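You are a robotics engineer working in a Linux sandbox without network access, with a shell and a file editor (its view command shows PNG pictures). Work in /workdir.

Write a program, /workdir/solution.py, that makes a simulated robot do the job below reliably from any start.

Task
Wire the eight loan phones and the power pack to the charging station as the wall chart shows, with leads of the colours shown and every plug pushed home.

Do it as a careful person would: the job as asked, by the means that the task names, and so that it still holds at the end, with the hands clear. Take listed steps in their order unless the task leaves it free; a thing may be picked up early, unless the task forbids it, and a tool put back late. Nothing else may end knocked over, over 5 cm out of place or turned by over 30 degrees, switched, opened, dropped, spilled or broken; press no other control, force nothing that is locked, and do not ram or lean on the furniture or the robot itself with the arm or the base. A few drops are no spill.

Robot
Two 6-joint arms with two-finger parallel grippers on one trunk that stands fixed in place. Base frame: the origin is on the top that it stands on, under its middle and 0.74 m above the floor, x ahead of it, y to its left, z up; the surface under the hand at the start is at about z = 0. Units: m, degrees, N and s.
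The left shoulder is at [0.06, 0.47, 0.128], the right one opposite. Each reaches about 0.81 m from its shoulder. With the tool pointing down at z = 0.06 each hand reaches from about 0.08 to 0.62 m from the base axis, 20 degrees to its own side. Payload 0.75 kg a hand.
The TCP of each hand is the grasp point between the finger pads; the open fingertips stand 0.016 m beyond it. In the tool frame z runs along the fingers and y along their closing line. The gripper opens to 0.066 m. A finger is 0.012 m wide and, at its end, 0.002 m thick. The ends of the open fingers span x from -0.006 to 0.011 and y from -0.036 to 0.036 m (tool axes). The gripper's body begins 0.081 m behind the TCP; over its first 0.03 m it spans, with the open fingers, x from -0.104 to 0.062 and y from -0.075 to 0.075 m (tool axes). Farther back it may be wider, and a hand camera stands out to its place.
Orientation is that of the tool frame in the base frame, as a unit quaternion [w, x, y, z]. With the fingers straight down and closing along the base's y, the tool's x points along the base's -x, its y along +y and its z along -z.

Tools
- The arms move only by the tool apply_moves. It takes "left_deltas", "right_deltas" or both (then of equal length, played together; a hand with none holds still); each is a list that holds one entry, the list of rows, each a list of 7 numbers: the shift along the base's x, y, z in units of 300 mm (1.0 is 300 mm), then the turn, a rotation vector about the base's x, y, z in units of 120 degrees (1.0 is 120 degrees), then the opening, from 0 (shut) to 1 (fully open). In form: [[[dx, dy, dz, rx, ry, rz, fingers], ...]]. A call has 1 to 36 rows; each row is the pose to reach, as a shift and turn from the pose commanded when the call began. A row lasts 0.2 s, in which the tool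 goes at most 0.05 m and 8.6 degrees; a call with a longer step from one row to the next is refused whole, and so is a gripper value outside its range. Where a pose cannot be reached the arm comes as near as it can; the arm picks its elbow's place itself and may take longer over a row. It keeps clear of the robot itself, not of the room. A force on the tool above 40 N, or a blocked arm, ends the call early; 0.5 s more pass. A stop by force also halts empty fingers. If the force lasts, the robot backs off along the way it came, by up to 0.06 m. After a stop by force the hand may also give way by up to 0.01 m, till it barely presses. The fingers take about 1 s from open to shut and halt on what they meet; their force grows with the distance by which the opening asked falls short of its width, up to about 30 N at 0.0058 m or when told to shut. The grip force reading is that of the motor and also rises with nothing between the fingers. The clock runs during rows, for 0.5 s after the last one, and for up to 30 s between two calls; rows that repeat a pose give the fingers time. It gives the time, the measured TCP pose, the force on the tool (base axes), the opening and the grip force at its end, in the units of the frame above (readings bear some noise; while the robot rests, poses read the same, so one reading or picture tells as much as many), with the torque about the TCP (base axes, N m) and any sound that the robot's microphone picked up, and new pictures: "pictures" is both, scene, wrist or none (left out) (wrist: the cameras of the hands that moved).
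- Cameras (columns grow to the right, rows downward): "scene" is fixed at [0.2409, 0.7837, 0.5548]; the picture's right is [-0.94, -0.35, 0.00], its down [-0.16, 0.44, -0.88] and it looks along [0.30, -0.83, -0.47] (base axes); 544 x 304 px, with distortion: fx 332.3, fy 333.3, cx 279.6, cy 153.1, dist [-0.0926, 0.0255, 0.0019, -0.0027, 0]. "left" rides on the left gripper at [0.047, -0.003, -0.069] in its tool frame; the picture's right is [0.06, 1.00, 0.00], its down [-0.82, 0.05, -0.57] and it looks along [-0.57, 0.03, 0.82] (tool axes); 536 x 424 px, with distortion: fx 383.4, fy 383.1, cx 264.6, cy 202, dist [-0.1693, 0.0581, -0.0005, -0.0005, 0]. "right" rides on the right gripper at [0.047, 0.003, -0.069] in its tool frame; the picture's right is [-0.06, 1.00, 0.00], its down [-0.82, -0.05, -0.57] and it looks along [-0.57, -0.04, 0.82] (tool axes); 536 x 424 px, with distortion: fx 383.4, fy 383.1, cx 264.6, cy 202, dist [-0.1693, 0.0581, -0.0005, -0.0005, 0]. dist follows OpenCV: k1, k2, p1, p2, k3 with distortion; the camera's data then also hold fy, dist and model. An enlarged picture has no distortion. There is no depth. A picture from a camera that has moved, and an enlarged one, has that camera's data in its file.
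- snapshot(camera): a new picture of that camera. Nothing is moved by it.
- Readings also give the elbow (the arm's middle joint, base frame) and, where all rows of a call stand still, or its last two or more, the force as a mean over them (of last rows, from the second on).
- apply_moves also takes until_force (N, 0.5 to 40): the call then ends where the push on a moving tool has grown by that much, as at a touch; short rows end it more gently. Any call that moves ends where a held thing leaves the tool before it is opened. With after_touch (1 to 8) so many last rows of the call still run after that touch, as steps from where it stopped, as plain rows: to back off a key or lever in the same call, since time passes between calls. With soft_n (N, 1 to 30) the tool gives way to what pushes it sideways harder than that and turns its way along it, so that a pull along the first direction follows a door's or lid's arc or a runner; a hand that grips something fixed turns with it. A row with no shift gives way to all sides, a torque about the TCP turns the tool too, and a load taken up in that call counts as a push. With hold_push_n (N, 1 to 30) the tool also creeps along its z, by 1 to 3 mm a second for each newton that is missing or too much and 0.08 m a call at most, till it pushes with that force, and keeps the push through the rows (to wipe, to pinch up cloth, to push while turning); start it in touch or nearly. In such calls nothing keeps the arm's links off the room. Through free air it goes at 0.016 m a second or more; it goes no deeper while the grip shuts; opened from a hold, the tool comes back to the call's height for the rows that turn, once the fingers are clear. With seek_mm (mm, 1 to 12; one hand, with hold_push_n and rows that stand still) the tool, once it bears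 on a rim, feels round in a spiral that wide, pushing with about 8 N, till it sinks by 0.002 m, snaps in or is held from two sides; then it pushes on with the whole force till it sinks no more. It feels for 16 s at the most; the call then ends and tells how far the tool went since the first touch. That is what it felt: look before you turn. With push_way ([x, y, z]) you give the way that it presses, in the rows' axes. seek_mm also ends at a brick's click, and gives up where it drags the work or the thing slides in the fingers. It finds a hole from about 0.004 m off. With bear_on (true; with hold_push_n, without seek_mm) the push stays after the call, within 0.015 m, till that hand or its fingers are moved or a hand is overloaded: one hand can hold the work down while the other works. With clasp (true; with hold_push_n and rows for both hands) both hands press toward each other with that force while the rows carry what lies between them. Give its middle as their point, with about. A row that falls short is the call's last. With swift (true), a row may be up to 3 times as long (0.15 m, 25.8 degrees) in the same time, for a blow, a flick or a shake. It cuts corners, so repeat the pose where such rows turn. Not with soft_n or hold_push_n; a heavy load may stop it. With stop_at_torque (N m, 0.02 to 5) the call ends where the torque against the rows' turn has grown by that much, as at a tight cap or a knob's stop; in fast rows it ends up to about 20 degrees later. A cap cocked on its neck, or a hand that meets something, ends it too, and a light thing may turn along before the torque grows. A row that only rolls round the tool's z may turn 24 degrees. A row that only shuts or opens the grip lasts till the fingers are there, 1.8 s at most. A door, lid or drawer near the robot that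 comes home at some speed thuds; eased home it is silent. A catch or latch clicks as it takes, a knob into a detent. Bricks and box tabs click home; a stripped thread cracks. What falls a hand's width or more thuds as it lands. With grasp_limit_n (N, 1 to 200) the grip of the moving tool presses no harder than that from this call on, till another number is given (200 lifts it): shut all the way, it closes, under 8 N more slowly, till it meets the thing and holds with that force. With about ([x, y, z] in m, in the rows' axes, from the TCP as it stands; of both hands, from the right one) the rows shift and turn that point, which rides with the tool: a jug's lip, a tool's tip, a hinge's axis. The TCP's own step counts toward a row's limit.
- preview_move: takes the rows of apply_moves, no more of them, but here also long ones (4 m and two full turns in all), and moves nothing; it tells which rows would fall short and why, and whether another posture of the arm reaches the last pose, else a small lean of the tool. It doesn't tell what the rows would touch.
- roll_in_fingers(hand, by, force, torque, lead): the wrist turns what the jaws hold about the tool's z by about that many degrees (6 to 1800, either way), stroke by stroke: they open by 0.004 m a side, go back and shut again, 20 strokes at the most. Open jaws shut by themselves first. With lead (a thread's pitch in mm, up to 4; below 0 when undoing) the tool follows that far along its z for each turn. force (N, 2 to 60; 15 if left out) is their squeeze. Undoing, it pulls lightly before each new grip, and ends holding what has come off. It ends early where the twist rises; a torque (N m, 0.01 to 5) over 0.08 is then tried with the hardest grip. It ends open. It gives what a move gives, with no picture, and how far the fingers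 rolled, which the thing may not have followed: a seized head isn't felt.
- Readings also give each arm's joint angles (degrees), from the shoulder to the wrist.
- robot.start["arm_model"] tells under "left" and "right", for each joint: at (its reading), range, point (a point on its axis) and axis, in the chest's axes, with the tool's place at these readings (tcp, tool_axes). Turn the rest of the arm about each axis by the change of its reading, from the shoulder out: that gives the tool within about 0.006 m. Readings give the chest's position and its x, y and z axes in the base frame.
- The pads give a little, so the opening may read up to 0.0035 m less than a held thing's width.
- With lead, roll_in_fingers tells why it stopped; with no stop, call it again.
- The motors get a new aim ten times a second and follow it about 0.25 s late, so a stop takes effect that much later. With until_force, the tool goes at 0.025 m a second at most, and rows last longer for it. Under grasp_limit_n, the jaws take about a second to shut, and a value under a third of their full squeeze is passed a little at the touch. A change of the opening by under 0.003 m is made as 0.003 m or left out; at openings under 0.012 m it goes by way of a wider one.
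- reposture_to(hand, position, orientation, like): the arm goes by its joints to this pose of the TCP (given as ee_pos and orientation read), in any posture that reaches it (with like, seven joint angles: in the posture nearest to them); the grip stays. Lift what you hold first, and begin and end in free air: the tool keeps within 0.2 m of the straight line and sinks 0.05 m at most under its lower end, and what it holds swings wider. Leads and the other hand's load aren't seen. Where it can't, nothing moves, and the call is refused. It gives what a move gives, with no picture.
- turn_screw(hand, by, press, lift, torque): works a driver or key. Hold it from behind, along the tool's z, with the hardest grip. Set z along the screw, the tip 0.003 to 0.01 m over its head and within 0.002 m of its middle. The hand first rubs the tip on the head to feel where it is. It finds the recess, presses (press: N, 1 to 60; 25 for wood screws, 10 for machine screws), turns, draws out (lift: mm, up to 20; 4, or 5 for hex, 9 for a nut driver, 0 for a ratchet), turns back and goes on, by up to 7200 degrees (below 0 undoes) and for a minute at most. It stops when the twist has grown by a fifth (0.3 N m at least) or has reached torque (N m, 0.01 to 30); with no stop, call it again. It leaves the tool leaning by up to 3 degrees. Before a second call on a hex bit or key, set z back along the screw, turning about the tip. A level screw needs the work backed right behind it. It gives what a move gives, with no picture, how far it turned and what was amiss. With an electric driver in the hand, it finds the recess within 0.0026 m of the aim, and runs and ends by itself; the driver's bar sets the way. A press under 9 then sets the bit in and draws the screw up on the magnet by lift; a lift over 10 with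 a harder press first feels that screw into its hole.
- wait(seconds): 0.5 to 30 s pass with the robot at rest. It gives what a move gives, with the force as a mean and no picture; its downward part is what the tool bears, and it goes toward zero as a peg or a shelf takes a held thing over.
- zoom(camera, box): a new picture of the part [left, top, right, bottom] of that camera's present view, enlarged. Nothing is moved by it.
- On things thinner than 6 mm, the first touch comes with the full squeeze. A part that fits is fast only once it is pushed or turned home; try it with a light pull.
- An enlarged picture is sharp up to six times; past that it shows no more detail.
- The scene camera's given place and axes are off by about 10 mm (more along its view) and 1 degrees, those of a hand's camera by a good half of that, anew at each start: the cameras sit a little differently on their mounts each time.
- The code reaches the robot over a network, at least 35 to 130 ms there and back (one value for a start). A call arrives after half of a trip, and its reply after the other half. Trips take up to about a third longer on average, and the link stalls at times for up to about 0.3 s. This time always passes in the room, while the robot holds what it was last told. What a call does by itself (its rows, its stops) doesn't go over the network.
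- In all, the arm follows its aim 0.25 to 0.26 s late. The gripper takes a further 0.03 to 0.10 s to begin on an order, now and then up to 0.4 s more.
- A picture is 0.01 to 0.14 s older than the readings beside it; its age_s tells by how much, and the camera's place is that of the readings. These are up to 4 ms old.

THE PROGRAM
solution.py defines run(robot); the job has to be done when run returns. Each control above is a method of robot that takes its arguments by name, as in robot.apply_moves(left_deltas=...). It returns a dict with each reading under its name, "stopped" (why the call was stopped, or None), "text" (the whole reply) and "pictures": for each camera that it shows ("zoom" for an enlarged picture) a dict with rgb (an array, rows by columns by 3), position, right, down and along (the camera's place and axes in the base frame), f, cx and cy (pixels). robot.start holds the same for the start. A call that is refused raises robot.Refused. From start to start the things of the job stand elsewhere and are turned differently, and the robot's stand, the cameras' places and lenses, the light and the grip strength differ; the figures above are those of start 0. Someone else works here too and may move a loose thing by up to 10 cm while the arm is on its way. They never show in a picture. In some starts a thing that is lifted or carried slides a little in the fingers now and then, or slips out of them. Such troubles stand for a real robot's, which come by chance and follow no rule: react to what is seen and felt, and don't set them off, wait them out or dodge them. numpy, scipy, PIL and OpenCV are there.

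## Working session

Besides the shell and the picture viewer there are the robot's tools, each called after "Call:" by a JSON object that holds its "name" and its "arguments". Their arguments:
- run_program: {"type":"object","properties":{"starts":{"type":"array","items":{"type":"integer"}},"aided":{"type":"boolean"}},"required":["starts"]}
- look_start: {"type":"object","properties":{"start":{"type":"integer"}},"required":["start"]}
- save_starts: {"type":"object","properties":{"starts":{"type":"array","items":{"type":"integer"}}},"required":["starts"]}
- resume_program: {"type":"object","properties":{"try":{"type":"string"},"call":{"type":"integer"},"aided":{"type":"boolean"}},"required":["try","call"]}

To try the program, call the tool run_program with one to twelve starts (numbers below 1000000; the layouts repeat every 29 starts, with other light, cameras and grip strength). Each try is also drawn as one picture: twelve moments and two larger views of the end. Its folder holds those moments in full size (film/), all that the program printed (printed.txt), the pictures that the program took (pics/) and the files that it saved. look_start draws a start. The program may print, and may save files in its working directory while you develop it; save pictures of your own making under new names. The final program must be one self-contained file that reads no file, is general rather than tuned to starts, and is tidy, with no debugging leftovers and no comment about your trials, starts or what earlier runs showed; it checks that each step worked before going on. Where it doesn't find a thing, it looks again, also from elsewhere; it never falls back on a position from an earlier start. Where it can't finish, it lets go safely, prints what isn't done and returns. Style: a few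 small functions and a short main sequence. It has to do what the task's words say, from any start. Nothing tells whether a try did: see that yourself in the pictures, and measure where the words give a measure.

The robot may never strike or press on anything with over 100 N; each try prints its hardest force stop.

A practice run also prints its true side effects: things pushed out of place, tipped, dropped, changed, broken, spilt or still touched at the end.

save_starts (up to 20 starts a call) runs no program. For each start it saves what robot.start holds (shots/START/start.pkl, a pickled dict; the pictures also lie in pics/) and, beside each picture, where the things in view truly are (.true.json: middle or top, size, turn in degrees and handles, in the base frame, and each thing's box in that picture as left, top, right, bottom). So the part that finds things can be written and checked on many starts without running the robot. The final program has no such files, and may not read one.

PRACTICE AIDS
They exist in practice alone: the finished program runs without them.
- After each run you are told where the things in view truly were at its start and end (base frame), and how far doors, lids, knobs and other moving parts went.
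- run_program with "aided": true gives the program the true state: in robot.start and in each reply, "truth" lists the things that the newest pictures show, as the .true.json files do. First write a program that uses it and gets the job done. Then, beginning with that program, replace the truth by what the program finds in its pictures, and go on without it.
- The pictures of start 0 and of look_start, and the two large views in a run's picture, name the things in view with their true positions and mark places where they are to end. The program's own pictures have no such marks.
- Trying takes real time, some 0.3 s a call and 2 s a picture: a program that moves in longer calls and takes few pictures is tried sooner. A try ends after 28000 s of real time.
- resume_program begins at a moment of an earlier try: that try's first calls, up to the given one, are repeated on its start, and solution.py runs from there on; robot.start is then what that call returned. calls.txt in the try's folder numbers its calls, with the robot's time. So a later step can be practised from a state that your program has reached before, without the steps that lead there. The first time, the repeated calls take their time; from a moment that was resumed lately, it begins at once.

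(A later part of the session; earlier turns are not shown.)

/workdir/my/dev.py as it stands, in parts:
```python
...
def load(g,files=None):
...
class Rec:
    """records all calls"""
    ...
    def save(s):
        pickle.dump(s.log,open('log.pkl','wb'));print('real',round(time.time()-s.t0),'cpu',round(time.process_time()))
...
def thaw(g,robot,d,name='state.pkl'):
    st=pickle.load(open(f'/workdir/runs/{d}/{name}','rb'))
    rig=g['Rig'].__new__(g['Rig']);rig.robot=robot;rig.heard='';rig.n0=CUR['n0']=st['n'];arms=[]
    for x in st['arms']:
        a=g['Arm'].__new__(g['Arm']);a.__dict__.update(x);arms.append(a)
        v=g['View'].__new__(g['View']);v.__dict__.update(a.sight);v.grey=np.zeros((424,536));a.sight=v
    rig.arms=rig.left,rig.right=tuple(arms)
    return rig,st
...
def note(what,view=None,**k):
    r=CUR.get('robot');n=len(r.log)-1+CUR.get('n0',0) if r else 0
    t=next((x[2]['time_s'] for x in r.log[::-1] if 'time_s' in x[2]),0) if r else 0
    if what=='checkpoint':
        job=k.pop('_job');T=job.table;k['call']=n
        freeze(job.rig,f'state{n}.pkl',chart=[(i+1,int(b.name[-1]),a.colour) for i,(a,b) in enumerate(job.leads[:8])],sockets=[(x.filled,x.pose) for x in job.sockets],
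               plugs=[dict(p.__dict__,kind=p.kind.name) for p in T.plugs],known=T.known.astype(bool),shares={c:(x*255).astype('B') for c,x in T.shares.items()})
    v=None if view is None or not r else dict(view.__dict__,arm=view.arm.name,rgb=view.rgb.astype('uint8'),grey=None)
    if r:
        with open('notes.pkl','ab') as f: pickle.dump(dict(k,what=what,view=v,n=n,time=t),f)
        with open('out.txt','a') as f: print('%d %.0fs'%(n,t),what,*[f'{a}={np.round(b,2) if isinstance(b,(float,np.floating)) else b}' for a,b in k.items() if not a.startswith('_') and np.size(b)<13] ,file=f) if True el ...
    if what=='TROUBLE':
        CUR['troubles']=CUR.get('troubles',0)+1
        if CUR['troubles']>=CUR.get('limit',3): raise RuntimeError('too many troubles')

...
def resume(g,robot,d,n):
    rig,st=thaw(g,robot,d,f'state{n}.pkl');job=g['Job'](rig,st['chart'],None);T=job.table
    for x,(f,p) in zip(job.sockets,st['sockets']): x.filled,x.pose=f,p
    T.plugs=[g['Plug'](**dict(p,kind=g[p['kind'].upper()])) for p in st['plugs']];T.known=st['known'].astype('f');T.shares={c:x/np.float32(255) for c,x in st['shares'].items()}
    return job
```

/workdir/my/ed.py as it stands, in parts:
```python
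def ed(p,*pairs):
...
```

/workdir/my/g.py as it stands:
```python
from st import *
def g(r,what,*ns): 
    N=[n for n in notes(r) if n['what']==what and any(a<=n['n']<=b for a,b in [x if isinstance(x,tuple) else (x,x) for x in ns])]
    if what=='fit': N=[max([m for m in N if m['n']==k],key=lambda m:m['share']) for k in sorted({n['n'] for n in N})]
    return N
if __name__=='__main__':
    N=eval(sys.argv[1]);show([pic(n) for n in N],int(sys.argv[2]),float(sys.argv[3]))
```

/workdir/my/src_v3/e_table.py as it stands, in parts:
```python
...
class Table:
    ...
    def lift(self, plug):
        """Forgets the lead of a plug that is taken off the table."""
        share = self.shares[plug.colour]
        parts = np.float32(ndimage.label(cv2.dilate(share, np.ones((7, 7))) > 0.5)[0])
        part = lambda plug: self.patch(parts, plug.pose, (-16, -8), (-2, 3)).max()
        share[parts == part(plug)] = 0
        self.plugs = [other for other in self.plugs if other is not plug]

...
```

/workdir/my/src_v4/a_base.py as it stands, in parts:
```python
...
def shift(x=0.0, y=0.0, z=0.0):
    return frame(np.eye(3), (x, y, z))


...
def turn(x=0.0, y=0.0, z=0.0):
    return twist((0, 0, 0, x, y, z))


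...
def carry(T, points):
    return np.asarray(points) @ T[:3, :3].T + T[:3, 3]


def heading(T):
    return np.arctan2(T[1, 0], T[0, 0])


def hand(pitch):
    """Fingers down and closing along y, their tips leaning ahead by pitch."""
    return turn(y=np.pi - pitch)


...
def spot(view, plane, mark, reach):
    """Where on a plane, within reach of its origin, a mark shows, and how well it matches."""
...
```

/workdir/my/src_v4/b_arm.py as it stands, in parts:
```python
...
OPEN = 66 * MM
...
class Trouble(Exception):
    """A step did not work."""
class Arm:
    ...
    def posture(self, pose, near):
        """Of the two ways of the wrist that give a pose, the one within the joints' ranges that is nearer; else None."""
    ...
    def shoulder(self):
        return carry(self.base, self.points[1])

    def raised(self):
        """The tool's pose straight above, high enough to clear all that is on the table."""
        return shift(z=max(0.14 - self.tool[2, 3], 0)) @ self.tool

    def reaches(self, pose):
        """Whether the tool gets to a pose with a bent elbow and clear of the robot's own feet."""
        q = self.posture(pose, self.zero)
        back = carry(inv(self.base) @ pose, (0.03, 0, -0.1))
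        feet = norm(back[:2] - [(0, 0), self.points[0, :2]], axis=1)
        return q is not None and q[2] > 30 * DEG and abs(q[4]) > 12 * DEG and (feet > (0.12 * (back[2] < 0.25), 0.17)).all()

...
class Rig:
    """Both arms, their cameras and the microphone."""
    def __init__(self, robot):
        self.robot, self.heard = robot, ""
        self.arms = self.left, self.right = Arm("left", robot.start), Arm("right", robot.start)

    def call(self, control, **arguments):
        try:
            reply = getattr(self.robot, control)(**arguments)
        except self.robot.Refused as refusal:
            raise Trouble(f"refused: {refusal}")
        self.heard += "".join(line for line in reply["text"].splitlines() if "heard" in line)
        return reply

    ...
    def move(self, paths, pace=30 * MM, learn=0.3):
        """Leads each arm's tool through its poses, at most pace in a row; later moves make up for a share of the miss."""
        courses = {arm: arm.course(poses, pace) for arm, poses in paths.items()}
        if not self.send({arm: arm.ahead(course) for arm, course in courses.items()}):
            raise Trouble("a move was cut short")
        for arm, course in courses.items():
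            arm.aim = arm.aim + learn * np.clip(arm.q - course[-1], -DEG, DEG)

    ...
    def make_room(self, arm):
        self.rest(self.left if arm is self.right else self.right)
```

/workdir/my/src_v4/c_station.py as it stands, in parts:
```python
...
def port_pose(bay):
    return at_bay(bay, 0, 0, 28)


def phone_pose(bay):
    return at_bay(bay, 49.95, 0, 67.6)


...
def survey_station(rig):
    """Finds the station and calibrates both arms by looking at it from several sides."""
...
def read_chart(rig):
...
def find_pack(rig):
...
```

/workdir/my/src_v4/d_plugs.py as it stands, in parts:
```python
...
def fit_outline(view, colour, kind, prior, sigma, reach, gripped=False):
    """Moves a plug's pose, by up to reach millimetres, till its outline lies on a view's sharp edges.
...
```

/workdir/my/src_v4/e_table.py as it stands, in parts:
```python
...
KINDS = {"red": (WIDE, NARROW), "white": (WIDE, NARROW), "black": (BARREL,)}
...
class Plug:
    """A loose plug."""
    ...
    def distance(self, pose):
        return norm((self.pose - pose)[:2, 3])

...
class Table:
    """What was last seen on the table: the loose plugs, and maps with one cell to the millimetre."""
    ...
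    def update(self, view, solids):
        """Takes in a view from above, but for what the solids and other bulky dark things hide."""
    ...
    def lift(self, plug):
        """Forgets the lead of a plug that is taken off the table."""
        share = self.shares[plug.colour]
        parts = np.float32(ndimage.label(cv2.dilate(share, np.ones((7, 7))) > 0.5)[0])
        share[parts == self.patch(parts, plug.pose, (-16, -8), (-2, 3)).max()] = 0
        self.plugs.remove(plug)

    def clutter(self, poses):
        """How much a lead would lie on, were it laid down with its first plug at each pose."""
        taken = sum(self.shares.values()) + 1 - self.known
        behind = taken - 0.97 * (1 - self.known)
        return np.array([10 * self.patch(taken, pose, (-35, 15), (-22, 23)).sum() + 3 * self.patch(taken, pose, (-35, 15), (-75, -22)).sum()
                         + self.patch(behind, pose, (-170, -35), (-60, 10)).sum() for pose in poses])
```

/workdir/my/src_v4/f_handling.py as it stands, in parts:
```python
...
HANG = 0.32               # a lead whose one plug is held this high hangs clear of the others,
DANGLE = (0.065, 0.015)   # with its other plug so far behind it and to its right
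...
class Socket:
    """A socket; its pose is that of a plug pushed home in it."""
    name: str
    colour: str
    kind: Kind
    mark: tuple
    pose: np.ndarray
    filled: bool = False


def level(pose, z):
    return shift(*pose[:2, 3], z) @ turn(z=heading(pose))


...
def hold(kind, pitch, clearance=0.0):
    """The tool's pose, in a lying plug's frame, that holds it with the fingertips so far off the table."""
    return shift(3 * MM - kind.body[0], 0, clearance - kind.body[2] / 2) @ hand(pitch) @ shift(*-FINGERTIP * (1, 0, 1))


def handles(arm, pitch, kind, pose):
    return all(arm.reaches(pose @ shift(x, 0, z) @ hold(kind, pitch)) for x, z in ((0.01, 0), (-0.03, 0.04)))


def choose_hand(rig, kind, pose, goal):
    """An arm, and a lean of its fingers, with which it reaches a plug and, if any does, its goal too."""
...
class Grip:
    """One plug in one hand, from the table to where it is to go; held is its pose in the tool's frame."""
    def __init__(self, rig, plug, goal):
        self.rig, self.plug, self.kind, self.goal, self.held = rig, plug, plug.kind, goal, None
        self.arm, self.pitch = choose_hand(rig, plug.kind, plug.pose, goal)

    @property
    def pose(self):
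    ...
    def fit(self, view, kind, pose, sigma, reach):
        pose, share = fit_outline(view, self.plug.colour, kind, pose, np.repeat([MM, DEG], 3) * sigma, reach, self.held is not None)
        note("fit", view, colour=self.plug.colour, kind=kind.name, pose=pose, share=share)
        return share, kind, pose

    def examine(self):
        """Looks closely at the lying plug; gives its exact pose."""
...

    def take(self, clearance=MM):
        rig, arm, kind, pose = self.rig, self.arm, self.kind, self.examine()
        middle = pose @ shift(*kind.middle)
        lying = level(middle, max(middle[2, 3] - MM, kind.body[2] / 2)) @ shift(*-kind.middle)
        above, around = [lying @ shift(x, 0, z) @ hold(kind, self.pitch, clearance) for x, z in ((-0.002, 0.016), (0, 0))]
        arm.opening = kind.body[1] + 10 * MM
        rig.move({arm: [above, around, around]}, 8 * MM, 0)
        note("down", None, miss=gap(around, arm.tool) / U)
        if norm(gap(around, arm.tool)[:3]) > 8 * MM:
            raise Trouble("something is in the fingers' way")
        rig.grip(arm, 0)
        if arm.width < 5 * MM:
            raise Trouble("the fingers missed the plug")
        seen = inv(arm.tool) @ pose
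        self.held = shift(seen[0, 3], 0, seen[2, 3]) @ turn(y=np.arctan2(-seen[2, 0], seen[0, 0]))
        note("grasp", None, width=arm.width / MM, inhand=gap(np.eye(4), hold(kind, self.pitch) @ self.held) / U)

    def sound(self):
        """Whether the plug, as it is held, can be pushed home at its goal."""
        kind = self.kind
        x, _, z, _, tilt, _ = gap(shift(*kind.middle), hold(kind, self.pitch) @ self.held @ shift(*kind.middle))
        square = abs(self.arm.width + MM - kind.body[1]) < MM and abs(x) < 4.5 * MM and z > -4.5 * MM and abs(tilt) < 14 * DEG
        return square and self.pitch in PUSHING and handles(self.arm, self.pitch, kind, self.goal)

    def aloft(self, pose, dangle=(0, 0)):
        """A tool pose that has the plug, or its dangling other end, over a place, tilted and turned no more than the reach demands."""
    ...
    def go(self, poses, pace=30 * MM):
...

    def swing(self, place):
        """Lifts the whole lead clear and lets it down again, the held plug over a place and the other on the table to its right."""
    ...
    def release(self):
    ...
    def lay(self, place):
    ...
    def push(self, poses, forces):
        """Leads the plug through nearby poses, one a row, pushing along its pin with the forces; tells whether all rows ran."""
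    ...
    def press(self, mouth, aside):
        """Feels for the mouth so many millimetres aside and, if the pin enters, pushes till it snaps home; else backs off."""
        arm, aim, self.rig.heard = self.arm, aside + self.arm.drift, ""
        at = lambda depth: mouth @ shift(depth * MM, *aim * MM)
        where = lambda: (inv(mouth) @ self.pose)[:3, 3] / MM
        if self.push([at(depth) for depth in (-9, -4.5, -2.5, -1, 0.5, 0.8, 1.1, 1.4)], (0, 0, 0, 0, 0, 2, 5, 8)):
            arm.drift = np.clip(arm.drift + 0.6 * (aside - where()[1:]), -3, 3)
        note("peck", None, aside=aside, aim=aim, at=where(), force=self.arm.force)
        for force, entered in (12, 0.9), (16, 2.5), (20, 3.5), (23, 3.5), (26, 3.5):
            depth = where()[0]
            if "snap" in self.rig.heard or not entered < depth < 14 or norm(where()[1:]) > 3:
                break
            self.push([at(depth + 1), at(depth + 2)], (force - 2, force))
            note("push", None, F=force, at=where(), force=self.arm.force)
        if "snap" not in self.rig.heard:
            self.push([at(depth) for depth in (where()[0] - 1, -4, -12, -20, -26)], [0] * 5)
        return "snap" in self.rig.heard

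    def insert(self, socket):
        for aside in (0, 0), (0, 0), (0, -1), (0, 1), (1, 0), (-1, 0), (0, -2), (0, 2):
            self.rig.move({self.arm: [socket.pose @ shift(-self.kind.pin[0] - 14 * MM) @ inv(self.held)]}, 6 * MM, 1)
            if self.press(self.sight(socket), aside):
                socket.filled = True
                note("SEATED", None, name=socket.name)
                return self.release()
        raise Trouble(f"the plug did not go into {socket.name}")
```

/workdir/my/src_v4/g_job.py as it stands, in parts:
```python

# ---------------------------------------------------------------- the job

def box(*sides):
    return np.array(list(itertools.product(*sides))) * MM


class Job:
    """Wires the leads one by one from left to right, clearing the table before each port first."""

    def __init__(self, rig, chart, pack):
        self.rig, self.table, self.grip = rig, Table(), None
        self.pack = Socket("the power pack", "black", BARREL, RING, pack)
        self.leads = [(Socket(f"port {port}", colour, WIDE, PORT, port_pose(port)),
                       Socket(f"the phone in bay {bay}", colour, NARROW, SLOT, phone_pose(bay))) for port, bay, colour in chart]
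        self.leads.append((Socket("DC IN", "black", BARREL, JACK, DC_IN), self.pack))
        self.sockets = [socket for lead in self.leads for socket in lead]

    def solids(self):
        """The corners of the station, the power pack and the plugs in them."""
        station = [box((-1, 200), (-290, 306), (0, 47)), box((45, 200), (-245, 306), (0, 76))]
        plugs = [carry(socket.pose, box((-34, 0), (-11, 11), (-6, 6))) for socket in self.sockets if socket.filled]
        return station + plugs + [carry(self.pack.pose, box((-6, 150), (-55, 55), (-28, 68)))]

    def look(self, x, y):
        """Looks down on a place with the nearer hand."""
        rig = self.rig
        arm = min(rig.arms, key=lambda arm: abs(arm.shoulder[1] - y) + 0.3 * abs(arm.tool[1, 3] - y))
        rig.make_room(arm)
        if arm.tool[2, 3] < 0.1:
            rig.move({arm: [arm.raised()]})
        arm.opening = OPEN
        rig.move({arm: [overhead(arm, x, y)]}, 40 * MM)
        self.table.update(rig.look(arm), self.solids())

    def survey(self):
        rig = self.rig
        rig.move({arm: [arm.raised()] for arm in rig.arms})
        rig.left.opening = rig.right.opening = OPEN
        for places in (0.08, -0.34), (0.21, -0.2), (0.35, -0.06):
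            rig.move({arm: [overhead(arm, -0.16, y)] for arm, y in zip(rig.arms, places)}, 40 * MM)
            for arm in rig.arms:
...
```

View /workdir/my/m.png

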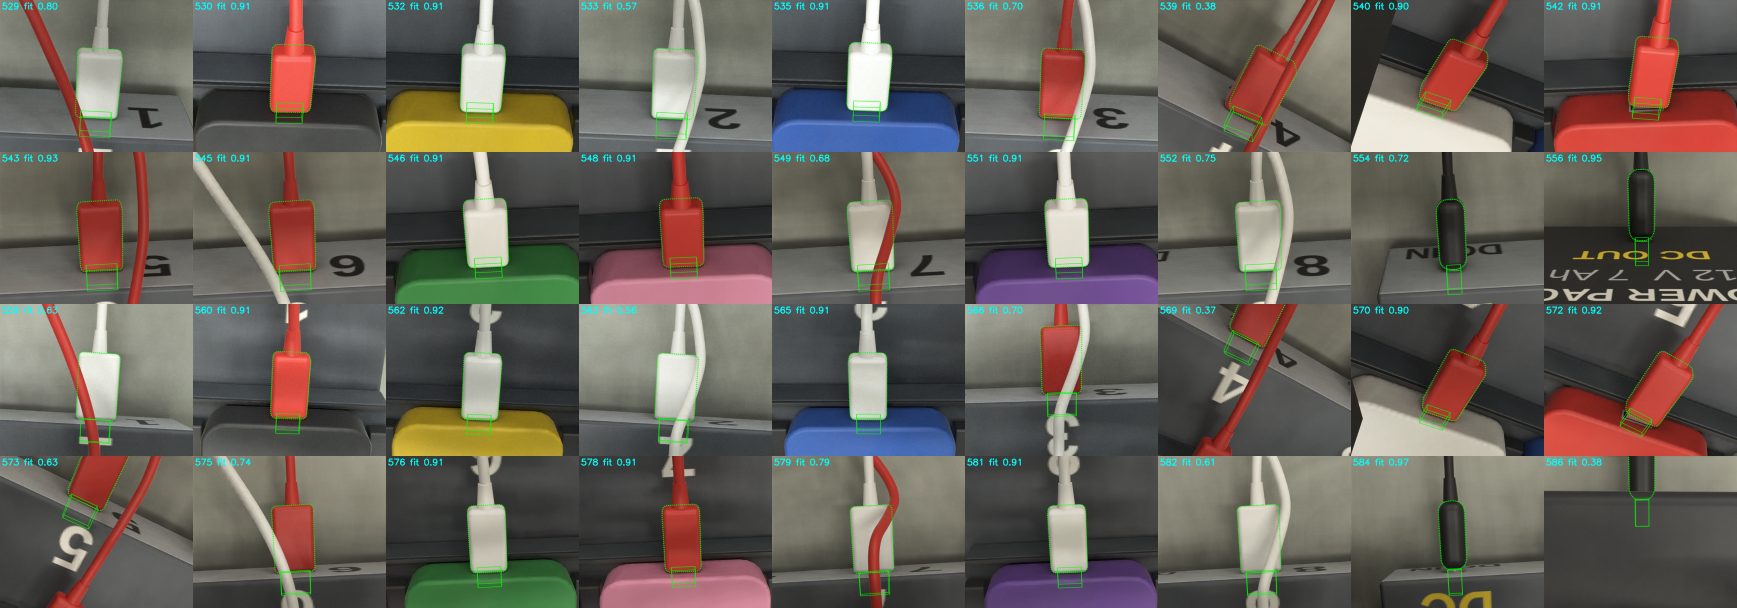

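```bash
cd /workdir/my; python - <<'E'
from ed import ed
ed('b_arm.py','self.robot, self.heard = robot, ""','self.robot, self.heard = robot, set()',
'''        self.heard += "".join(line for line in reply["text"].splitlines() if "heard" in line)''',
'''        self.heard |= {sound for sound in ("snap", "pop") if sound in str(reply.get("heard"))}''',
'''        """Whether the tool gets to a pose with a bent elbow...(0.12 * (back[2] < 0.25), 0.17)).all()
''','''        """Whether the tool gets to a pose with a bent elbow, clear of the robot's own feet and its camera clear of the station."""
        q = self.posture(pose, self.zero)
        back, camera = carry(inv(self.base) @ pose, (0.03, 0, -0.1)), carry(pose, (0.075, 0, -0.06))
        feet = norm(back[:2] - [(0, 0), self.points[0, :2]], axis=1)
        clear = (feet > (0.12 * (back[2] < 0.25), 0.17)).all() and (camera[0] < 0 or camera[2] > 0.1)
        return q is not None and q[2] > 30 * DEG and abs(q[4]) > 12 * DEG and clear
''')
ed('f_handling.py','''    filled: bool = False
''','''    filled: bool = False
    home: bool = False
''',
'''def overhead(arm, x, y, distance=0.29):...camera's sight")
''','''def overhead(arm, place, distance=0.29, slant=0):
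    """A tool pose at which the camera looks down on a place, slanted by so many degrees or as few more as the arm can."""
    for lean in range(slant, 60, 5):
        tool = shift(*place) @ hand((lean - 35) * DEG) @ shift(*-carry(arm.camera, (0, 0, distance)))
        if arm.reaches(tool):
            return tool
    raise Trouble(f"out of the {arm.name} camera's sight")
''',
'''        self.arm, self.pitch = choose_hand(rig, plug.kind, plug.pose, goal)
''','''        self.arm, self.pitch = choose_hand(rig, plug.kind, plug.pose, goal)
        self.refuge = plug.pose   # where to lay it down in case of trouble
''',
'''        share, kind, pose = max((self.fit(view...key=lambda fit: fit[0])
''','''        fit = lambda priors: max((self.fit(view, kind, prior, (5, 5, 1.5, 8, 7, 6), 8) for kind in KINDS[plug.colour] for prior in priors), key=lambda fit: fit[0])
        share, kind, pose = fit([plug.pose])
        if share < 0.6 and (rolled := fit([plug.pose @ shift(z=3 * MM) @ turn(x=roll * DEG) for roll in (-40, 40, 90)]))[0] > 0.7:
            share, kind, pose = rolled
''',
'''    def take(self, clearance=MM):
        rig, arm, kind, pose = self.rig, self.arm, self.kind, self.examine()
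''','''    def close(self, pose):
        rig, arm, kind = self.rig, self.arm, self.kind
''','hold(kind, self.pitch, clearance) for','hold(kind, self.pitch, MM) for',
'''    def sound(self):''','''    def pull(self):
        """Draws the plug out of its socket; the fingers come down shut, to part the cables above it."""
        rig, arm, seat = self.rig, self.arm, self.plug.pose
        rig.make_room(arm)
        arm.opening, self.refuge = 0, shift(-0.1, seat[1, 3] - 0.03)
        way = [seat @ shift(-0.002, y, z) @ hold(self.kind, self.pitch) for y, z in ((-0.012, 0.08), (-0.012, 0.016), (0, 0.016))]
        rig.move({arm: [arm.raised(), way[0]]}, 40 * MM)
        rig.move({arm: way}, 10 * MM)
        rig.grip(arm, self.kind.body[1] + 10 * MM)
        self.close(seat @ shift(-MM))
        for force in range(4, 30, 5):
            self.push([seat @ shift(-depth * MM) for depth in (3, 7, 12)], (-force / 2, -force, -force))
            note("pull", None, F=force, at=(inv(seat) @ self.pose)[:3, 3] / MM, force=arm.force, width=arm.width / MM)
            if (inv(seat) @ self.pose)[0, 3] < -self.kind.pin[0]:
                return self.go([seat @ shift(-0.03)], 10 * MM)
        self.release()
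        raise Trouble("a plug did not come out")

    def sound(self):''',
'''        up, over, touching = ...6 * [over]}, 25 * MM)
''','''        corner = shift(min(start[0, 3] - end[0, 3], 0)) @ end
        up, across, over, touching = [self.aloft(level(pose, HANG + z), DANGLE) for pose, z in ((start, 0), (corner, 0), (end, 0), (end, -0.045))]
        self.rig.move({self.arm: [self.aloft(level(self.pose, 0.18)), up, up, across] + 14 * [over]}, 25 * MM)
        self.refuge = place
''',
'''        arm, aim, self.rig.heard = self.arm, aside + self.arm.drift, ""
''','''        arm, aim = self.arm, aside + self.arm.drift
        self.rig.heard.discard("snap")
''',
'(-9, -4.5, -2.5, -1, 0.5, 0.8, 1.1, 1.4)], (0, 0, 0, 0, 0, 2, 5, 8))','(-9, -4.5, -2.5, -1, 0.5, 0.8, 1.1, 1.4, 1.4, 1.4, 1.4)], (0, 0, 0, 0, 0, 2, 5, 8, 8, 8, 4))',
'self.push([at(depth + 1), at(depth + 2)], (force - 2, force))','self.push([at(depth + 1)] + 4 * [at(depth + 2)], (force - 2, force, force, force, 0.6 * force))',
'socket.filled = True','socket.filled = socket.home = True')
ed('e_table.py','        self.plugs.remove(plug)','        self.plugs = [other for other in self.plugs if other is not plug]')
open('/workdir/src/g_job.py','w').write('''

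# ---------------------------------------------------------------- the job

@dataclasses.dataclass(eq=False)
class Link:
    """Two sockets that a lead is to join."""
    first: Socket
    second: Socket
    tries: int = 0

    @property
    def done(self):
        return self.first.home and self.second.home


def box(*sides):
    return np.array(list(itertools.product(*sides))) * MM


class Job:
    """Wires the leads one by one from left to right, clearing the table before each port first."""

    def __init__(self, rig, chart, pack):
        self.rig, self.table, self.grip = rig, Table(), None
        self.landing = None   # where the second plug of the lead in work is to come down
        self.pack = Socket("the power pack", "black", BARREL, RING, pack)
        self.links = [Link(Socket(f"port {port}", colour, WIDE, PORT, port_pose(port)),
                           Socket(f"the phone in bay {bay}", colour, NARROW, SLOT, phone_pose(bay))) for port, bay, colour in chart]
        self.links.append(Link(Socket("DC IN", "black", BARREL, JACK, DC_IN), self.pack))
        self.sockets = sorted((socket for link in self.links for socket in (link.first, link.second)), key=lambda socket: -socket.pose[1, 3])

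    def solids(self):
        """The corners of the station, the power pack and the plugs in them."""
        station = [box((-1, 200), (-310, 306), (0, 47)), box((45, 200), (-245, 306), (0, 76))]
        plugs = [carry(socket.pose, box((-34, 0), (-11, 11), (-6, 6))) for socket in self.sockets if socket.filled]
        return station + plugs + [carry(self.pack.pose, box((-6, 150), (-55, 55), (-28, 68)))]

    def hover(self, place, distance=0.29, slant=0):
        """Brings the nearer hand's camera over a place; gives its arm."""
        rig = self.rig
        arm = min(rig.arms, key=lambda arm: abs(arm.shoulder[1] - place[1]) + 0.3 * abs(arm.tool[1, 3] - place[1]))
        rig.make_room(arm)
        if arm.tool[2, 3] < 0.1 or arm.opening < OPEN:
            rig.move({arm: [arm.raised()]})
        arm.opening = OPEN
        rig.move({arm: [overhead(arm, place, distance, slant)]}, 40 * MM)
        return arm

    def look(self, x, y):
        self.table.update(self.rig.look(self.hover((x, y))), self.solids())

    def survey(self):
        rig = self.rig
        rig.move({arm: [arm.raised()] for arm in rig.arms})
        rig.left.opening = rig.right.opening = OPEN
        for places in (0.08, -0.34), (0.21, -0.2), (0.35, -0.06):
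            rig.move({arm: [overhead(arm, (-0.16, y))] for arm, y in zip(rig.arms, places)}, 40 * MM)
            for arm in rig.arms:
                self.table.update(rig.look(arm), self.solids())

    def check(self, socket):
        """Looks whether a socket still has its plug, and whether that is home."""
        fits = []
        for aside in 0, 0.03, -0.03:
            arm = self.hover(carry(socket.pose, (0, aside, 0)), 0.2, 35)
            view = self.rig.look(arm, carry(socket.pose, socket.kind.solid), 15 * MM)
            pose, share = fit_outline(view, socket.colour, socket.kind, socket.pose, np.repeat([MM, DEG], 3) * (3, 1.5, 0.3, 1, 1.5, 4), 5)
            empty = spot(view, socket.pose @ UPRIGHT, socket.mark, 2 * MM)[1]
            note("check", view, colour=socket.colour, kind=socket.kind.name, pose=pose, share=share, name=socket.name, off=gap(np.eye(4), inv(socket.pose) @ pose) / U, empty=float(empty))
            fits.append((share * (empty < 0.8), (inv(socket.pose) @ pose)[0, 3]))
            if fits[-1][0] > 0.6:
                break
        share, depth = max(fits)
        socket.filled, socket.home = share > 0.4, share > 0.4 and depth > -0.9 * MM

    def inspect(self):
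        for socket in self.sockets:
            if socket.filled:
                self.check(socket)
        self.rig.heard.discard("pop")

    def take(self, plug, goal):
        grip = self.grip = Grip(self.rig, plug, goal)
        grip.close(grip.examine())
        return grip

    def pull(self, socket):
        grip = self.grip = Grip(self.rig, Plug(socket.colour, socket.kind, socket.pose), socket.pose)
        grip.pull()
        socket.filled = socket.home = False
        return grip

    def in_way(self, pose):
        x, y = (pose - self.landing)[:2, 3]
        return x > -0.075 and -0.04 < y < 0.16

    def lay_aside(self, grip, near, rows=(-0.18, -0.2, -0.23)):
        """Lays the lead in hand down at a clear place near a pose, in one of the rows before the station."""
        self.table.lift(grip.plug)
        places = [shift(x, near[1, 3] + y, grip.kind.body[2] / 2) @ turn(z=yaw)
                  for x in rows for y in np.arange(-0.21, 0.22, 0.015) for yaw in (-0.4, 0, 0.4) if near[1, 3] + y > -0.42]
        costs = self.table.clutter(places) + [1500 * norm((place - near)[:2, 3]) + 100 * abs(heading(place))
                                              + 3000 * (self.in_way(place) or self.in_way(shift(0, -0.05) @ place)) * (place[0, 3] < -0.1) for place in places]
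        place = next((place for place in np.array(places)[costs.argsort()] if handles(grip.arm, grip.pitch, grip.kind, place)), grip.refuge)
        note("PARK", None, colour=grip.plug.colour, kind=grip.kind.name, at=gap(np.eye(4), place) / U)
        grip.swing(place)
        grip.lay(place)
        self.look(place[0, 3], place[1, 3] - 0.025)

    def clear_way(self, socket):
        """Lays aside the other leads that lie before a socket; gives a plug of the lead that is to go into it."""
        self.look(self.landing[0, 3] - 0.06, self.landing[1, 3] + 0.05)
        for _ in range(5):
            plugs = [plug for plug in self.table.plugs if plug.colour == socket.colour]
            if not plugs:
                raise Trouble(f"no loose {socket.colour} lead was found")
            chosen = min(plugs, key=lambda plug: plug.doubts + 2.5 * (plug.kind is not socket.kind) - 3 * plug.pose[1, 3])
            mates = [plug for plug in plugs if plug is not chosen and (plug.kind is not chosen.kind or plug.kind is BARREL)]
            mate = min(mates, default=None, key=lambda plug: plug.distance(chosen.pose @ shift(0, -0.04)))
            others = [plug for plug in self.table.plugs if self.in_way(plug.pose) and plug not in (chosen, mate) and plug.doubts + (plug.kind is NARROW) < 2]
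            if not others:
                return chosen
            other = min(others, key=lambda plug: plug.crowding + 60 * (plug.kind is NARROW) - 200 * plug.pose[1, 3])
            self.lay_aside(self.take(other, other.pose), other.pose)
        raise Trouble(f"the table before {socket.name} is not clear")

    def first_end(self, socket):
        """Lays a lead out before a socket, its other plug at the landing, and plugs it in."""
        grip, beside = self.take(self.clear_way(socket), socket.pose), self.landing @ shift(0, 0.05)
        if grip.kind is not socket.kind or not grip.sound():
            note("REGRIP", None)
            return self.lay_aside(grip, beside, (-0.09, -0.18))
        self.table.lift(grip.plug)
        for plug in self.table.plugs:
            plug.settled = plug.distance(self.landing) > 0.06
        grip.swing(beside)
        before = socket.pose @ shift(-0.034)   # coming from the side, the fingers push the cable of the phone above away
        aside = shift(-0.005, beside[1, 3] - before[1, 3]) @ before
        grip.go([shift(-0.03, 0, 0.03) @ aside, aside, before], 12 * MM)
        grip.insert(socket)

    def other_end(self, link):
        """The loose plug of the lead that has just been laid out, if the fingers can get at it."""
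        kind, seated = link.second.kind, link.first.pose
        for aside in 0, -0.06, 0.06:
            self.look(self.landing[0, 3] - 0.04, self.landing[1, 3] + aside)
            plugs = [plug for plug in self.table.plugs if plug.colour == link.second.colour and (plug.kind is kind or not plug.checked)
                     and not plug.settled and plug.doubts < 3 and plug.distance(self.landing) < 0.085
                     and norm((plug.pose @ shift(-0.017) - seated @ shift(-0.017))[:2, 3]) > 0.037]
            if plugs:
                plug = min(plugs, key=lambda plug: plug.distance(self.landing) + 0.06 * plug.doubts + 0.06 * (plug.kind is not kind))
                plug.kind = kind
                return plug
        return None

    def second_end(self, plug, socket):
        note("landed", None, off=gap(self.landing, plug.pose) / U, crowding=plug.crowding)
        if socket is self.pack:
            socket.pose = find_pack(self.rig)
        grip = self.take(plug, socket.pose)
        grip.refuge = self.landing
        self.table.plugs.remove(plug)
        if not grip.sound():
            raise Trouble("the plug had to be laid down again")
        before = socket.pose @ shift(-0.034)
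        grip.go([shift(-0.01, 0, 0.04) @ grip.pose, shift(-0.01, 0, before[2, 3] + 0.03) @ grip.pose, shift(-0.01, 0, 0.03) @ before, before])
        grip.insert(socket)

    def advance(self, link):
        """Takes a link on from the state it is in; a lead whose loose end cannot be had is unplugged to begin again."""
        first, second = link.first, link.second
        hemmed = any(socket.filled and -0.2 < (socket.pose - first.pose)[1, 3] < -0.01 for socket in self.sockets if socket is not second)
        self.landing = level(first.pose, 0) @ (shift(-0.1, -0.055) if second is self.pack else shift(-0.18 if hemmed else -0.07, -0.08))
        for socket in first, second:
            if socket.filled and not socket.home:
                note("RESEAT", None, name=socket.name)
                self.pull(socket).insert(socket)
        if not first.filled and not second.filled:
            self.first_end(first)
        if first.filled and not second.filled and (plug := self.other_end(link)):
            self.second_end(plug, second)
        elif first.filled != second.filled:
            note("UNPLUG", None, name=first.name)
            self.lay_aside(self.pull(first if first.filled else second), self.landing @ shift(0, 0.05))

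    def let_go(self):
        """After trouble: lays down what is held and gets the hands clear."""
        rig, grip = self.rig, self.grip
        with contextlib.suppress(Trouble):
            if grip and grip.held is not None and grip.arm.width > 5 * MM:
                high = max(grip.pose[2, 3] + 0.02, 0.05)
                grip.go([level(grip.pose, high) @ shift(-0.015), level(grip.refuge, min(high, 0.12))])
                grip.lay(grip.refuge)
        for arm in rig.arms:
            with contextlib.suppress(Trouble):
                rig.grip(arm, max(arm.opening, 26 * MM))
                rig.move({arm: [arm.raised()]}, 12 * MM)
        self.grip = None

    def attempt(self, step, *arguments):
        try:
            step(*arguments)
        except Trouble as trouble:
            note("TROUBLE", None, text=str(trouble))
            self.let_go()
            return False
        return True

    def pending(self):
        return [link for link in self.links if not link.done and link.tries < 12]

    def wire(self):
        fine = bool(self.table.plugs)
        while links := self.pending():
            note("checkpoint", None, _job=self, link=links[0].first.name)
            if not fine:
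                self.attempt(self.survey)
            links[0].tries += 1
            fine = self.attempt(self.advance, links[0])
            if "pop" in self.rig.heard or not self.pending():
                fine = not any(self.attempt(self.inspect) for _ in range(3)) and fine
        for arm in self.rig.arms:
            self.attempt(self.rig.rest, arm)


def run(robot):
    rig = Rig(robot)
    try:
        survey_station(rig)
        job = Job(rig, read_chart(rig), find_pack(rig))
    except Trouble as trouble:
        print(f"Nothing is wired: {trouble}.")
        return
    job.wire()
    missing = [f"{link.first.name} to {link.second.name}" for link in job.links if not link.done]
    print(f"Not wired: {', '.join(missing)}." if missing else "All leads are wired and their plugs are home.")
''')
ed('/workdir/my/dev.py',"rig.heard=''","rig.heard=set()",
"chart=[(i+1,int(b.name[-1]),a.colour) for i,(a,b) in enumerate(job.leads[:8])],sockets=[(x.filled,x.pose) for x in job.sockets],",
"chart=[(i+1,int(l.second.name[-1]),l.first.colour) for i,l in enumerate(job.links[:8])],sockets=[(x.filled,x.pose) for l in job.links for x in (l.first,l.second)],",
"for x,(f,p) in zip(job.sockets,st['sockets']): x.filled,x.pose=f,p","for x,(f,p) in zip([x for l in job.links for x in (l.first,l.second)],st['sockets']): x.filled,x.home,x.pose=f,f,p",
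"CUR.get('limit',3)","CUR.get('limit',8)")
E
cd /workdir; ls runs/031_start21/*.pkl; cat > solution.py <<'E'
import sys;sys.path.insert(0,'/workdir/my')
from dev import *;load(globals())
def main(robot):
    job=resume(globals(),robot,'031_start21',527);rig=job.rig
    job.inspect()
    job.links[3].first.home=False;job.links[6].first.home=False;job.links[8].first.home=False
    job.wire()
    job.landing=shift(-0.18,0.124)
    grip=job.pull(job.links[1].second);grip.release()
    job.wire()
def run(robot):
    robot=Rec(robot)
    try: main(robot)
    except Exception: traceback.print_exc(file=sys.stdout,limit=-3)
    robot.save()
E
```

```text
runs/031_start21/joints.pkl
runs/031_start21/log.pkl
runs/031_start21/notes.pkl
runs/031_start21/state527.pkl
```

Call:
{"name": "resume_program", "arguments": {"try": "029_start21", "call": 527}}

```text
start 21: the program ran to its end; ended at 859 s after 0 calls; force stops 0; side effects: none; picture: runs/032_start21/film.png
truly, at the start (base frame, m): white lead middle [0.25, 0.247, 0.002]; wide plug middle [0.338, 0.282, 0.004], turned -81.0 degrees; narrow plug middle [0.344, 0.242, 0.004], turned -81.0 degrees; red lead middle [0.275, 0.145, 0.002]; wide plug middle [0.368, 0.168, 0.004], turned -88.0 degrees; narrow plug middle [0.369, 0.128, 0.004], turned -88.0 degrees; white lead middle [0.283, 0.075, 0.002]; wide plug middle [0.376, 0.096, 0.004], turned -90.0 degrees; narrow plug middle [0.376, 0.056, 0.004], turned -90.0 degrees; red lead middle [0.236, 0.004, 0.002]; wide plug middle [0.329, 0.025, 0.004], turned -90.0 degrees; narrow plug middle [0.328, -0.015, 0.004], turned -90.0 degrees; red lead middle [0.256, -0.077, 0.002]; wide plug middle [0.348, -0.052, 0.004], turned -87.0 degrees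; narrow plug middle [0.35, -0.092, 0.004], turned -87.0 degrees; white lead middle [0.262, -0.149, 0.002]
truly, at the end (base frame, m): white lead middle [0.369, 0.162, 0.023]; wide plug middle [0.418, 0.215, 0.028], turned -87.0 degrees; red lead middle [0.375, 0.159, 0.038]; wide plug middle [0.422, 0.147, 0.028], turned -87.0 degrees; red lead middle [0.376, -0.036, 0.024]; narrow plug middle [0.482, -0.051, 0.067], turned -95.0 degrees; white lead middle [0.394, -0.245, 0.022]; wide plug middle [0.443, -0.193, 0.028], turned -87.0 degrees; narrow plug middle [0.497, -0.257, 0.067], turned -87.0 degrees; white lead middle [0.397, -0.181, 0.037]; wide plug middle [0.447, -0.26, 0.028], turned -87.0 degrees; narrow plug middle [0.489, -0.122, 0.067], turned -86.0 degrees; red lead middle [0.393, -0.18, 0.024]; wide plug middle [0.439, -0.125, 0.028], turned -87.0 degrees; narrow plug middle [0.493, -0.189, 0.067], turned -87.0 degrees; black lead middle [0.349, -0.363, 0.013]
Traceback (most recent call last):
  File "/workdir/my/dev.py", line 74, in resume
    rig,st=thaw(g,robot,d,f'state{n}.pkl');job=g['Job'](rig,st['chart'],None);T=job.table
                                               ~~~~~~~~^^^^^^^^^^^^^^^^^^^^^^
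  File "/workdir/src/g_job.py", line 31, in __init__
    self.sockets = sorted((socket for link in self.links for socket in (link.first, link.second)), key=lambda socket: -socket.pose[1, 3])
                   ~~~~~~^^^^^^^^^^^^^^^^^^^^^^^^^^^^^^^^^^^^^^^^^^^^^^^^^^^^^^^^^^^^^^^^^^^^^^^^^^^^^^^^^^^^^^^^^^^^^^^^^^^^^^^^^^^^^^^^
  File "/workdir/src/g_job.py", line 31, in <lambda>
    self.sockets = sorted((socket for link in self.links for socket in (link.first, link.second)), key=lambda socket: -socket.pose[1, 3])
                                                                                                                       ~~~~~~~~~~~^^^^^^
TypeError: 'NoneType' object is not subscriptable
real 0 cpu 1
```

```bash
cd /workdir; sed -i "s/st\['chart'\],None)/st['chart'],st['sockets'][-1][1])/" my/dev.py
```

```text
(no output)
```

Call:
{"name": "resume_program", "arguments": {"try": "029_start21", "call": 527}}

```text
start 21: the program ran to its end; ended at 1361 s after 385 calls; force stops 1, the hardest at 40 N; side effects: none; picture: runs/033_start21/film.png
truly, at the start (base frame, m): white lead middle [0.25, 0.247, 0.002]; wide plug middle [0.338, 0.282, 0.004], turned -81.0 degrees; narrow plug middle [0.344, 0.242, 0.004], turned -81.0 degrees; red lead middle [0.275, 0.145, 0.002]; wide plug middle [0.368, 0.168, 0.004], turned -88.0 degrees; narrow plug middle [0.369, 0.128, 0.004], turned -88.0 degrees; white lead middle [0.283, 0.075, 0.002]; wide plug middle [0.376, 0.096, 0.004], turned -90.0 degrees; narrow plug middle [0.376, 0.056, 0.004], turned -90.0 degrees; red lead middle [0.236, 0.004, 0.002]; wide plug middle [0.329, 0.025, 0.004], turned -90.0 degrees; narrow plug middle [0.328, -0.015, 0.004], turned -90.0 degrees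; red lead middle [0.256, -0.077, 0.002]; wide plug middle [0.348, -0.052, 0.004], turned -87.0 degrees; narrow plug middle [0.35, -0.092, 0.004], turned -87.0 degrees; white lead middle [0.262, -0.149, 0.002]
truly, at the end (base frame, m): white lead middle [0.37, 0.161, 0.023]; red lead middle [0.377, 0.161, 0.034]; white lead middle [0.373, 0.093, 0.024]; narrow plug middle [0.476, 0.081, 0.068], turned -86.0 degrees; red lead middle [0.378, -0.039, 0.023]; narrow plug middle [0.485, -0.054, 0.067], turned -87.0 degrees; red lead middle [0.384, 0.006, 0.034]; white lead middle [0.394, -0.246, 0.022]; wide plug middle [0.443, -0.193, 0.028], turned -87.0 degrees; narrow plug middle [0.497, -0.257, 0.067], turned -87.0 degrees; white lead middle [0.397, -0.181, 0.037]; wide plug middle [0.447, -0.26, 0.028], turned -87.0 degrees; narrow plug middle [0.489, -0.122, 0.067], turned -86.0 degrees; red lead middle [0.393, -0.181, 0.024]; wide plug middle [0.439, -0.125, 0.028], turned -87.0 degrees; narrow plug middle [0.493, -0.189, 0.067], turned -87.0 degrees
real 968 cpu 38
```

```bash
cd /workdir; cat > my/l.sh <<'E'
#!/bin/bash
# l.sh DIR from to [exclude]
grep -v "${4:-fit\|table\|aloft\|push \|sight\|checkpoint}" /workdir/runs/$1/out.txt | awk "\$1>=${2:-0} && \$1<=${3:-99999}" | python -c "
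import sys,re
for l in sys.stdin:
    l=re.sub(r'-?\d+\.\d+',lambda m:('%.1f' if abs(float(m[0]))<10 else '%.0f')%float(m[0]),l)
    l=re.sub(r'(colour|kind|text|name|at|miss|off|inhand)=|the phone in | \d+s(?= )|\.(?=[ \]])','',l);l=re.sub(r' +',' ',l).replace('[ ','[').replace(' ]',']')
    print(l.strip()[:100])
"
E
chmod +x my/l.sh; grep " check " runs/033_start21/out.txt | python -c "
import sys,re
print(' '.join('%s:%s/%s/%s'%(l.split()[0],re.search('share=(\S+)',l)[1][1:],re.search(r'off=\[ *(\S+)',l)[1],re.search('empty=(\S+)',l)[1][1:]) for l in sys.stdin))"; my/l.sh 033_start21 0 9999 "fit\|table\|aloft\|push \|sight\|check\|snap\|down" | head -90
```

```text
529:.93/0.63/.0 531:.92/1.26/.0 533:.92/0.93/.0 535:.58/0.68/.0 537:.67/0.72/.0 539:.92/1.04/0.09 541:.71/1.04/.0 543:.88/0.97/.0 545:.91/1.85/.0 548:.91/-1.81/.0 550:.93/0.09/.0 552:.93/0.72/.0 554:.91/0.61/.0 556:.91/0.51/.0 558:.65/0.33/.0 560:.91/0.89/.0 562:.75/0.6/.0 564:.68/0.16/.44 566:.74/0.25/.19 609:.92/0.44/.0 611:.92/1.16/.0 613:.92/0.89/.0 615:.6/0.72/.0 617:.67/0.47/.0 619:.92/0.93/.0 621:.71/1.23/.0 623:.93/0.83/.0 625:.91/1.27/.0 629:.92/0.81/.0 631:.84/0.52/.0 633:.93/0.65/.0 635:.91/0.89/.0 637:.91/0.54/.0 639:.69/0.3/.0 641:.91/0.62/0.06 643:.7/0.43/.0 645:.69/0.28/.45 647:.66/0.68/.17 684:.92/0.77/.0 686:.92/1.2/.0 688:.91/0.88/.0 690:.93/0.51/.0 692:.93/0.83/.0 694:.91/1.34/.0 697:.92/1.08/.0 699:.83/0.18/.0 701:.93/0.63/.0 703:.91/0.47/.0 705:.91/0.62/.0 707:.67/0.52/.0 709:.91/0.79/.0 711:.7/0.35/.0 713:.7/0.28/.45 715:.64/0.68/.15 874:.89/0.52/.0 876:.92/1.35/.0 878:.92/0.66/.0 880:.76/1.02/.0 882:.92/0.39/.0 884:.54/0.32/.0 886:.72/0.62/.0 888:.93/0.9/.0 890:.91/1.27/.0 893:.92/0.96/.0 895:.84/0.05/.0 897:.93/0.35/.0 899:.91/0.71/.0 901:.91/0.84/.0 903:.67/0.29/.0 905:.91/0.79/.0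 907:.66/0.83/.0 909:.74/0.62/.45 911:.64/0.36/.19
566 RESEAT port 4
572 grasp width=15 [0.6 0 1.6 0 0.1 0]
573 reply heard: pop
573 pull F=4 [-21 -3.9 -2.4] force=[13 -20 -4.3] width=15
577 peck aside=(0, 0) aim=[-0.9 0.5] [0.1 -2.1 0.3] force=[-11 6.6 2.5]
581 peck aside=(0, 0) aim=[0.3 0.3] [0.8 2.4 -0.1] force=[-14 14 2]
585 peck aside=(0, -1) aim=[-1.1 -0.6] [0.9 -0.9 -0.8] force=[-16 15 3.6]
587 SEATED port 4
590 RESEAT bay 5
596 grasp width=11 [-0.1 0 4.2 0 0.1 0]
597 reply heard: pop
597 pull F=4 [-18 4.8 -4.3] force=[15 20 -0.7] width=11
601 peck aside=(0, 0) aim=[-1.0 -0.8] [3.2 -1.0 -0.2] force=[-17 -16 -1]
602 SEATED bay 5
653 grasp width=11 [0.3 0 0.9 0 -0.0 0]
654 reply heard: pop
654 pull F=4 [-19 -3.8 -3.6] force=[15 -18 -1.1] width=11
665 UNPLUG port 2
670 grasp width=15 [-0.1 0 -0.8 0 0.2 0]
671 reply heard: pop
671 pull F=4 [-16 -2.4 -2.1] force=[11 -12 -4] width=15
672 PARK white wide [-180 84 4.4 0 0 0]
730 TROUBLE a narrow plug was taken for a wide one
749 lies [-174 53 3.2 -0.7 16 3.2] pitch=22 arm=left crowding=8.0
751 grasp width=11 [-0.0 0 -0.3 0 16 0]
751 REGRIP
751 PARK white narrow [-180 9 3.6 0 0 0]
768 lies [-181 -22 4.2 2.4 9.2 -29] pitch=22 arm=left crowding=158
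770 grasp width=15 [-1.7 0 -6.8 0 10 0]
770 REGRIP
770 PARK white wide [-180 84 4.4 0 0 0]
784 lies [-174 83 4.2 0.3 4.2 -10] pitch=22 arm=left crowding=6.6
786 grasp width=15 [-0.3 0 0.1 0 4.1 0]
793 peck aside=(0, 0) aim=[-0.6 0.2] [0.2 -2.4 -0.7] force=[-14 9 2.9]
797 peck aside=(0, 0) aim=[0.9 0.6] [2.7 0.5 0.1] force=[-12 6.8 0.4]
799 SEATED port 2
805 landed [26 -61 3.6 0 0 -72] crowding=4.6
807 lies [-154 61 3.8 9.1 13 -71] pitch=22 arm=left crowding=4.6
809 grasp width=11 [1.2 0 -1.6 0 14 0]
832 landed [1.7 -25 3.6 0 0 -48] crowding=4.6
834 lies [-180 102 5.2 18 8.1 -48] pitch=22 arm=left crowding=4.6
836 grasp width=12 [1.0 0 -1.1 0 14 0]
858 landed [8.6 -20 3.6 0 0 -42] crowding=2.1
860 lies [-172 106 4.7 19 5.5 -40] pitch=22 arm=left crowding=2.1
862 grasp width=12 [0.3 0 -1.9 0 11 0]
866 peck aside=(0, 0) aim=[0.6 0.6] [1.8 0.3 0.2] force=[-10 3.3 4.1]
868 SEATED bay 3<string>:3: SyntaxWarning: invalid escape sequence '\S'
<string>:3: SyntaxWarning: invalid escape sequence '\S'
```

```bash
cd /workdir/my; grep TROUBLE ../runs/033_start21/out.txt; python g.py "g('033_start21','table',(658,660),(678,683),(758,762),(778,782),(803,805),(830,832))+g('033_start21','check',(884,886))" 4 0.7
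```

```text
730 1092s TROUBLE text=a narrow plug was taken for a wide one
809 1238s TROUBLE text=the plug had to be laid down again
836 1275s TROUBLE text=the plug had to be laid down again
```

View /workdir/my/m.png

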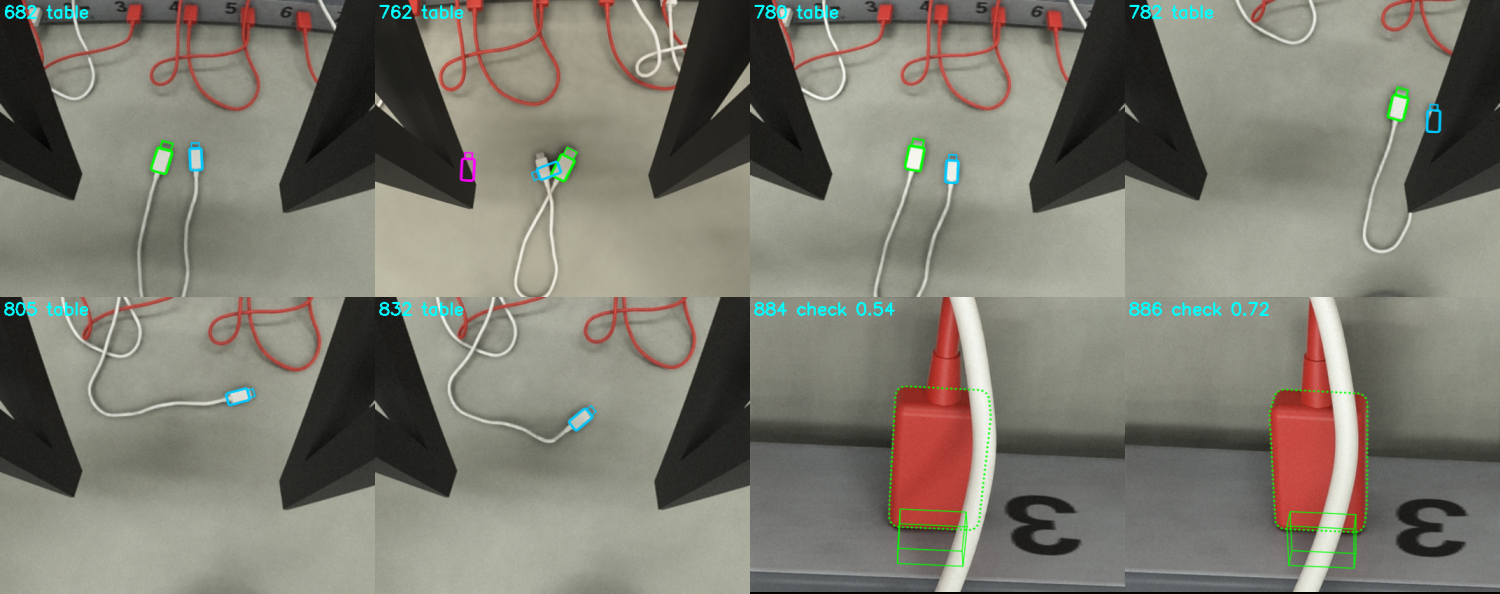

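```bash
cd /workdir/my; awk '$1>=715 && $1<=730' ../runs/033_start21/out.txt | cut -c1-100; python g.py "g('033_start21','table',(726,728))+[n for n in notes('033_start21') if n['what']=='fit' and n['n']==730][:3]" 4 0.7
```

```text
715 1075s check colour=black kind=barrel share=0.64 name=the power pack off=[ 0.68 -0.15  0.35  0.56
715 1075s checkpoint link=port 2 call=715
718 1079s table
719 1079s table
721 1081s table
722 1081s table
724 1083s table
725 1083s table
728 1088s table
730 1092s fit colour=white kind=wide share=0.52
730 1092s fit colour=white kind=narrow share=0.57
730 1092s fit colour=white kind=wide share=0.41
730 1092s fit colour=white kind=wide share=0.48
730 1092s fit colour=white kind=wide share=0.46
730 1092s fit colour=white kind=narrow share=0.41
730 1092s fit colour=white kind=narrow share=0.39
730 1092s fit colour=white kind=narrow share=0.44
730 1092s TROUBLE text=a narrow plug was taken for a wide one
```

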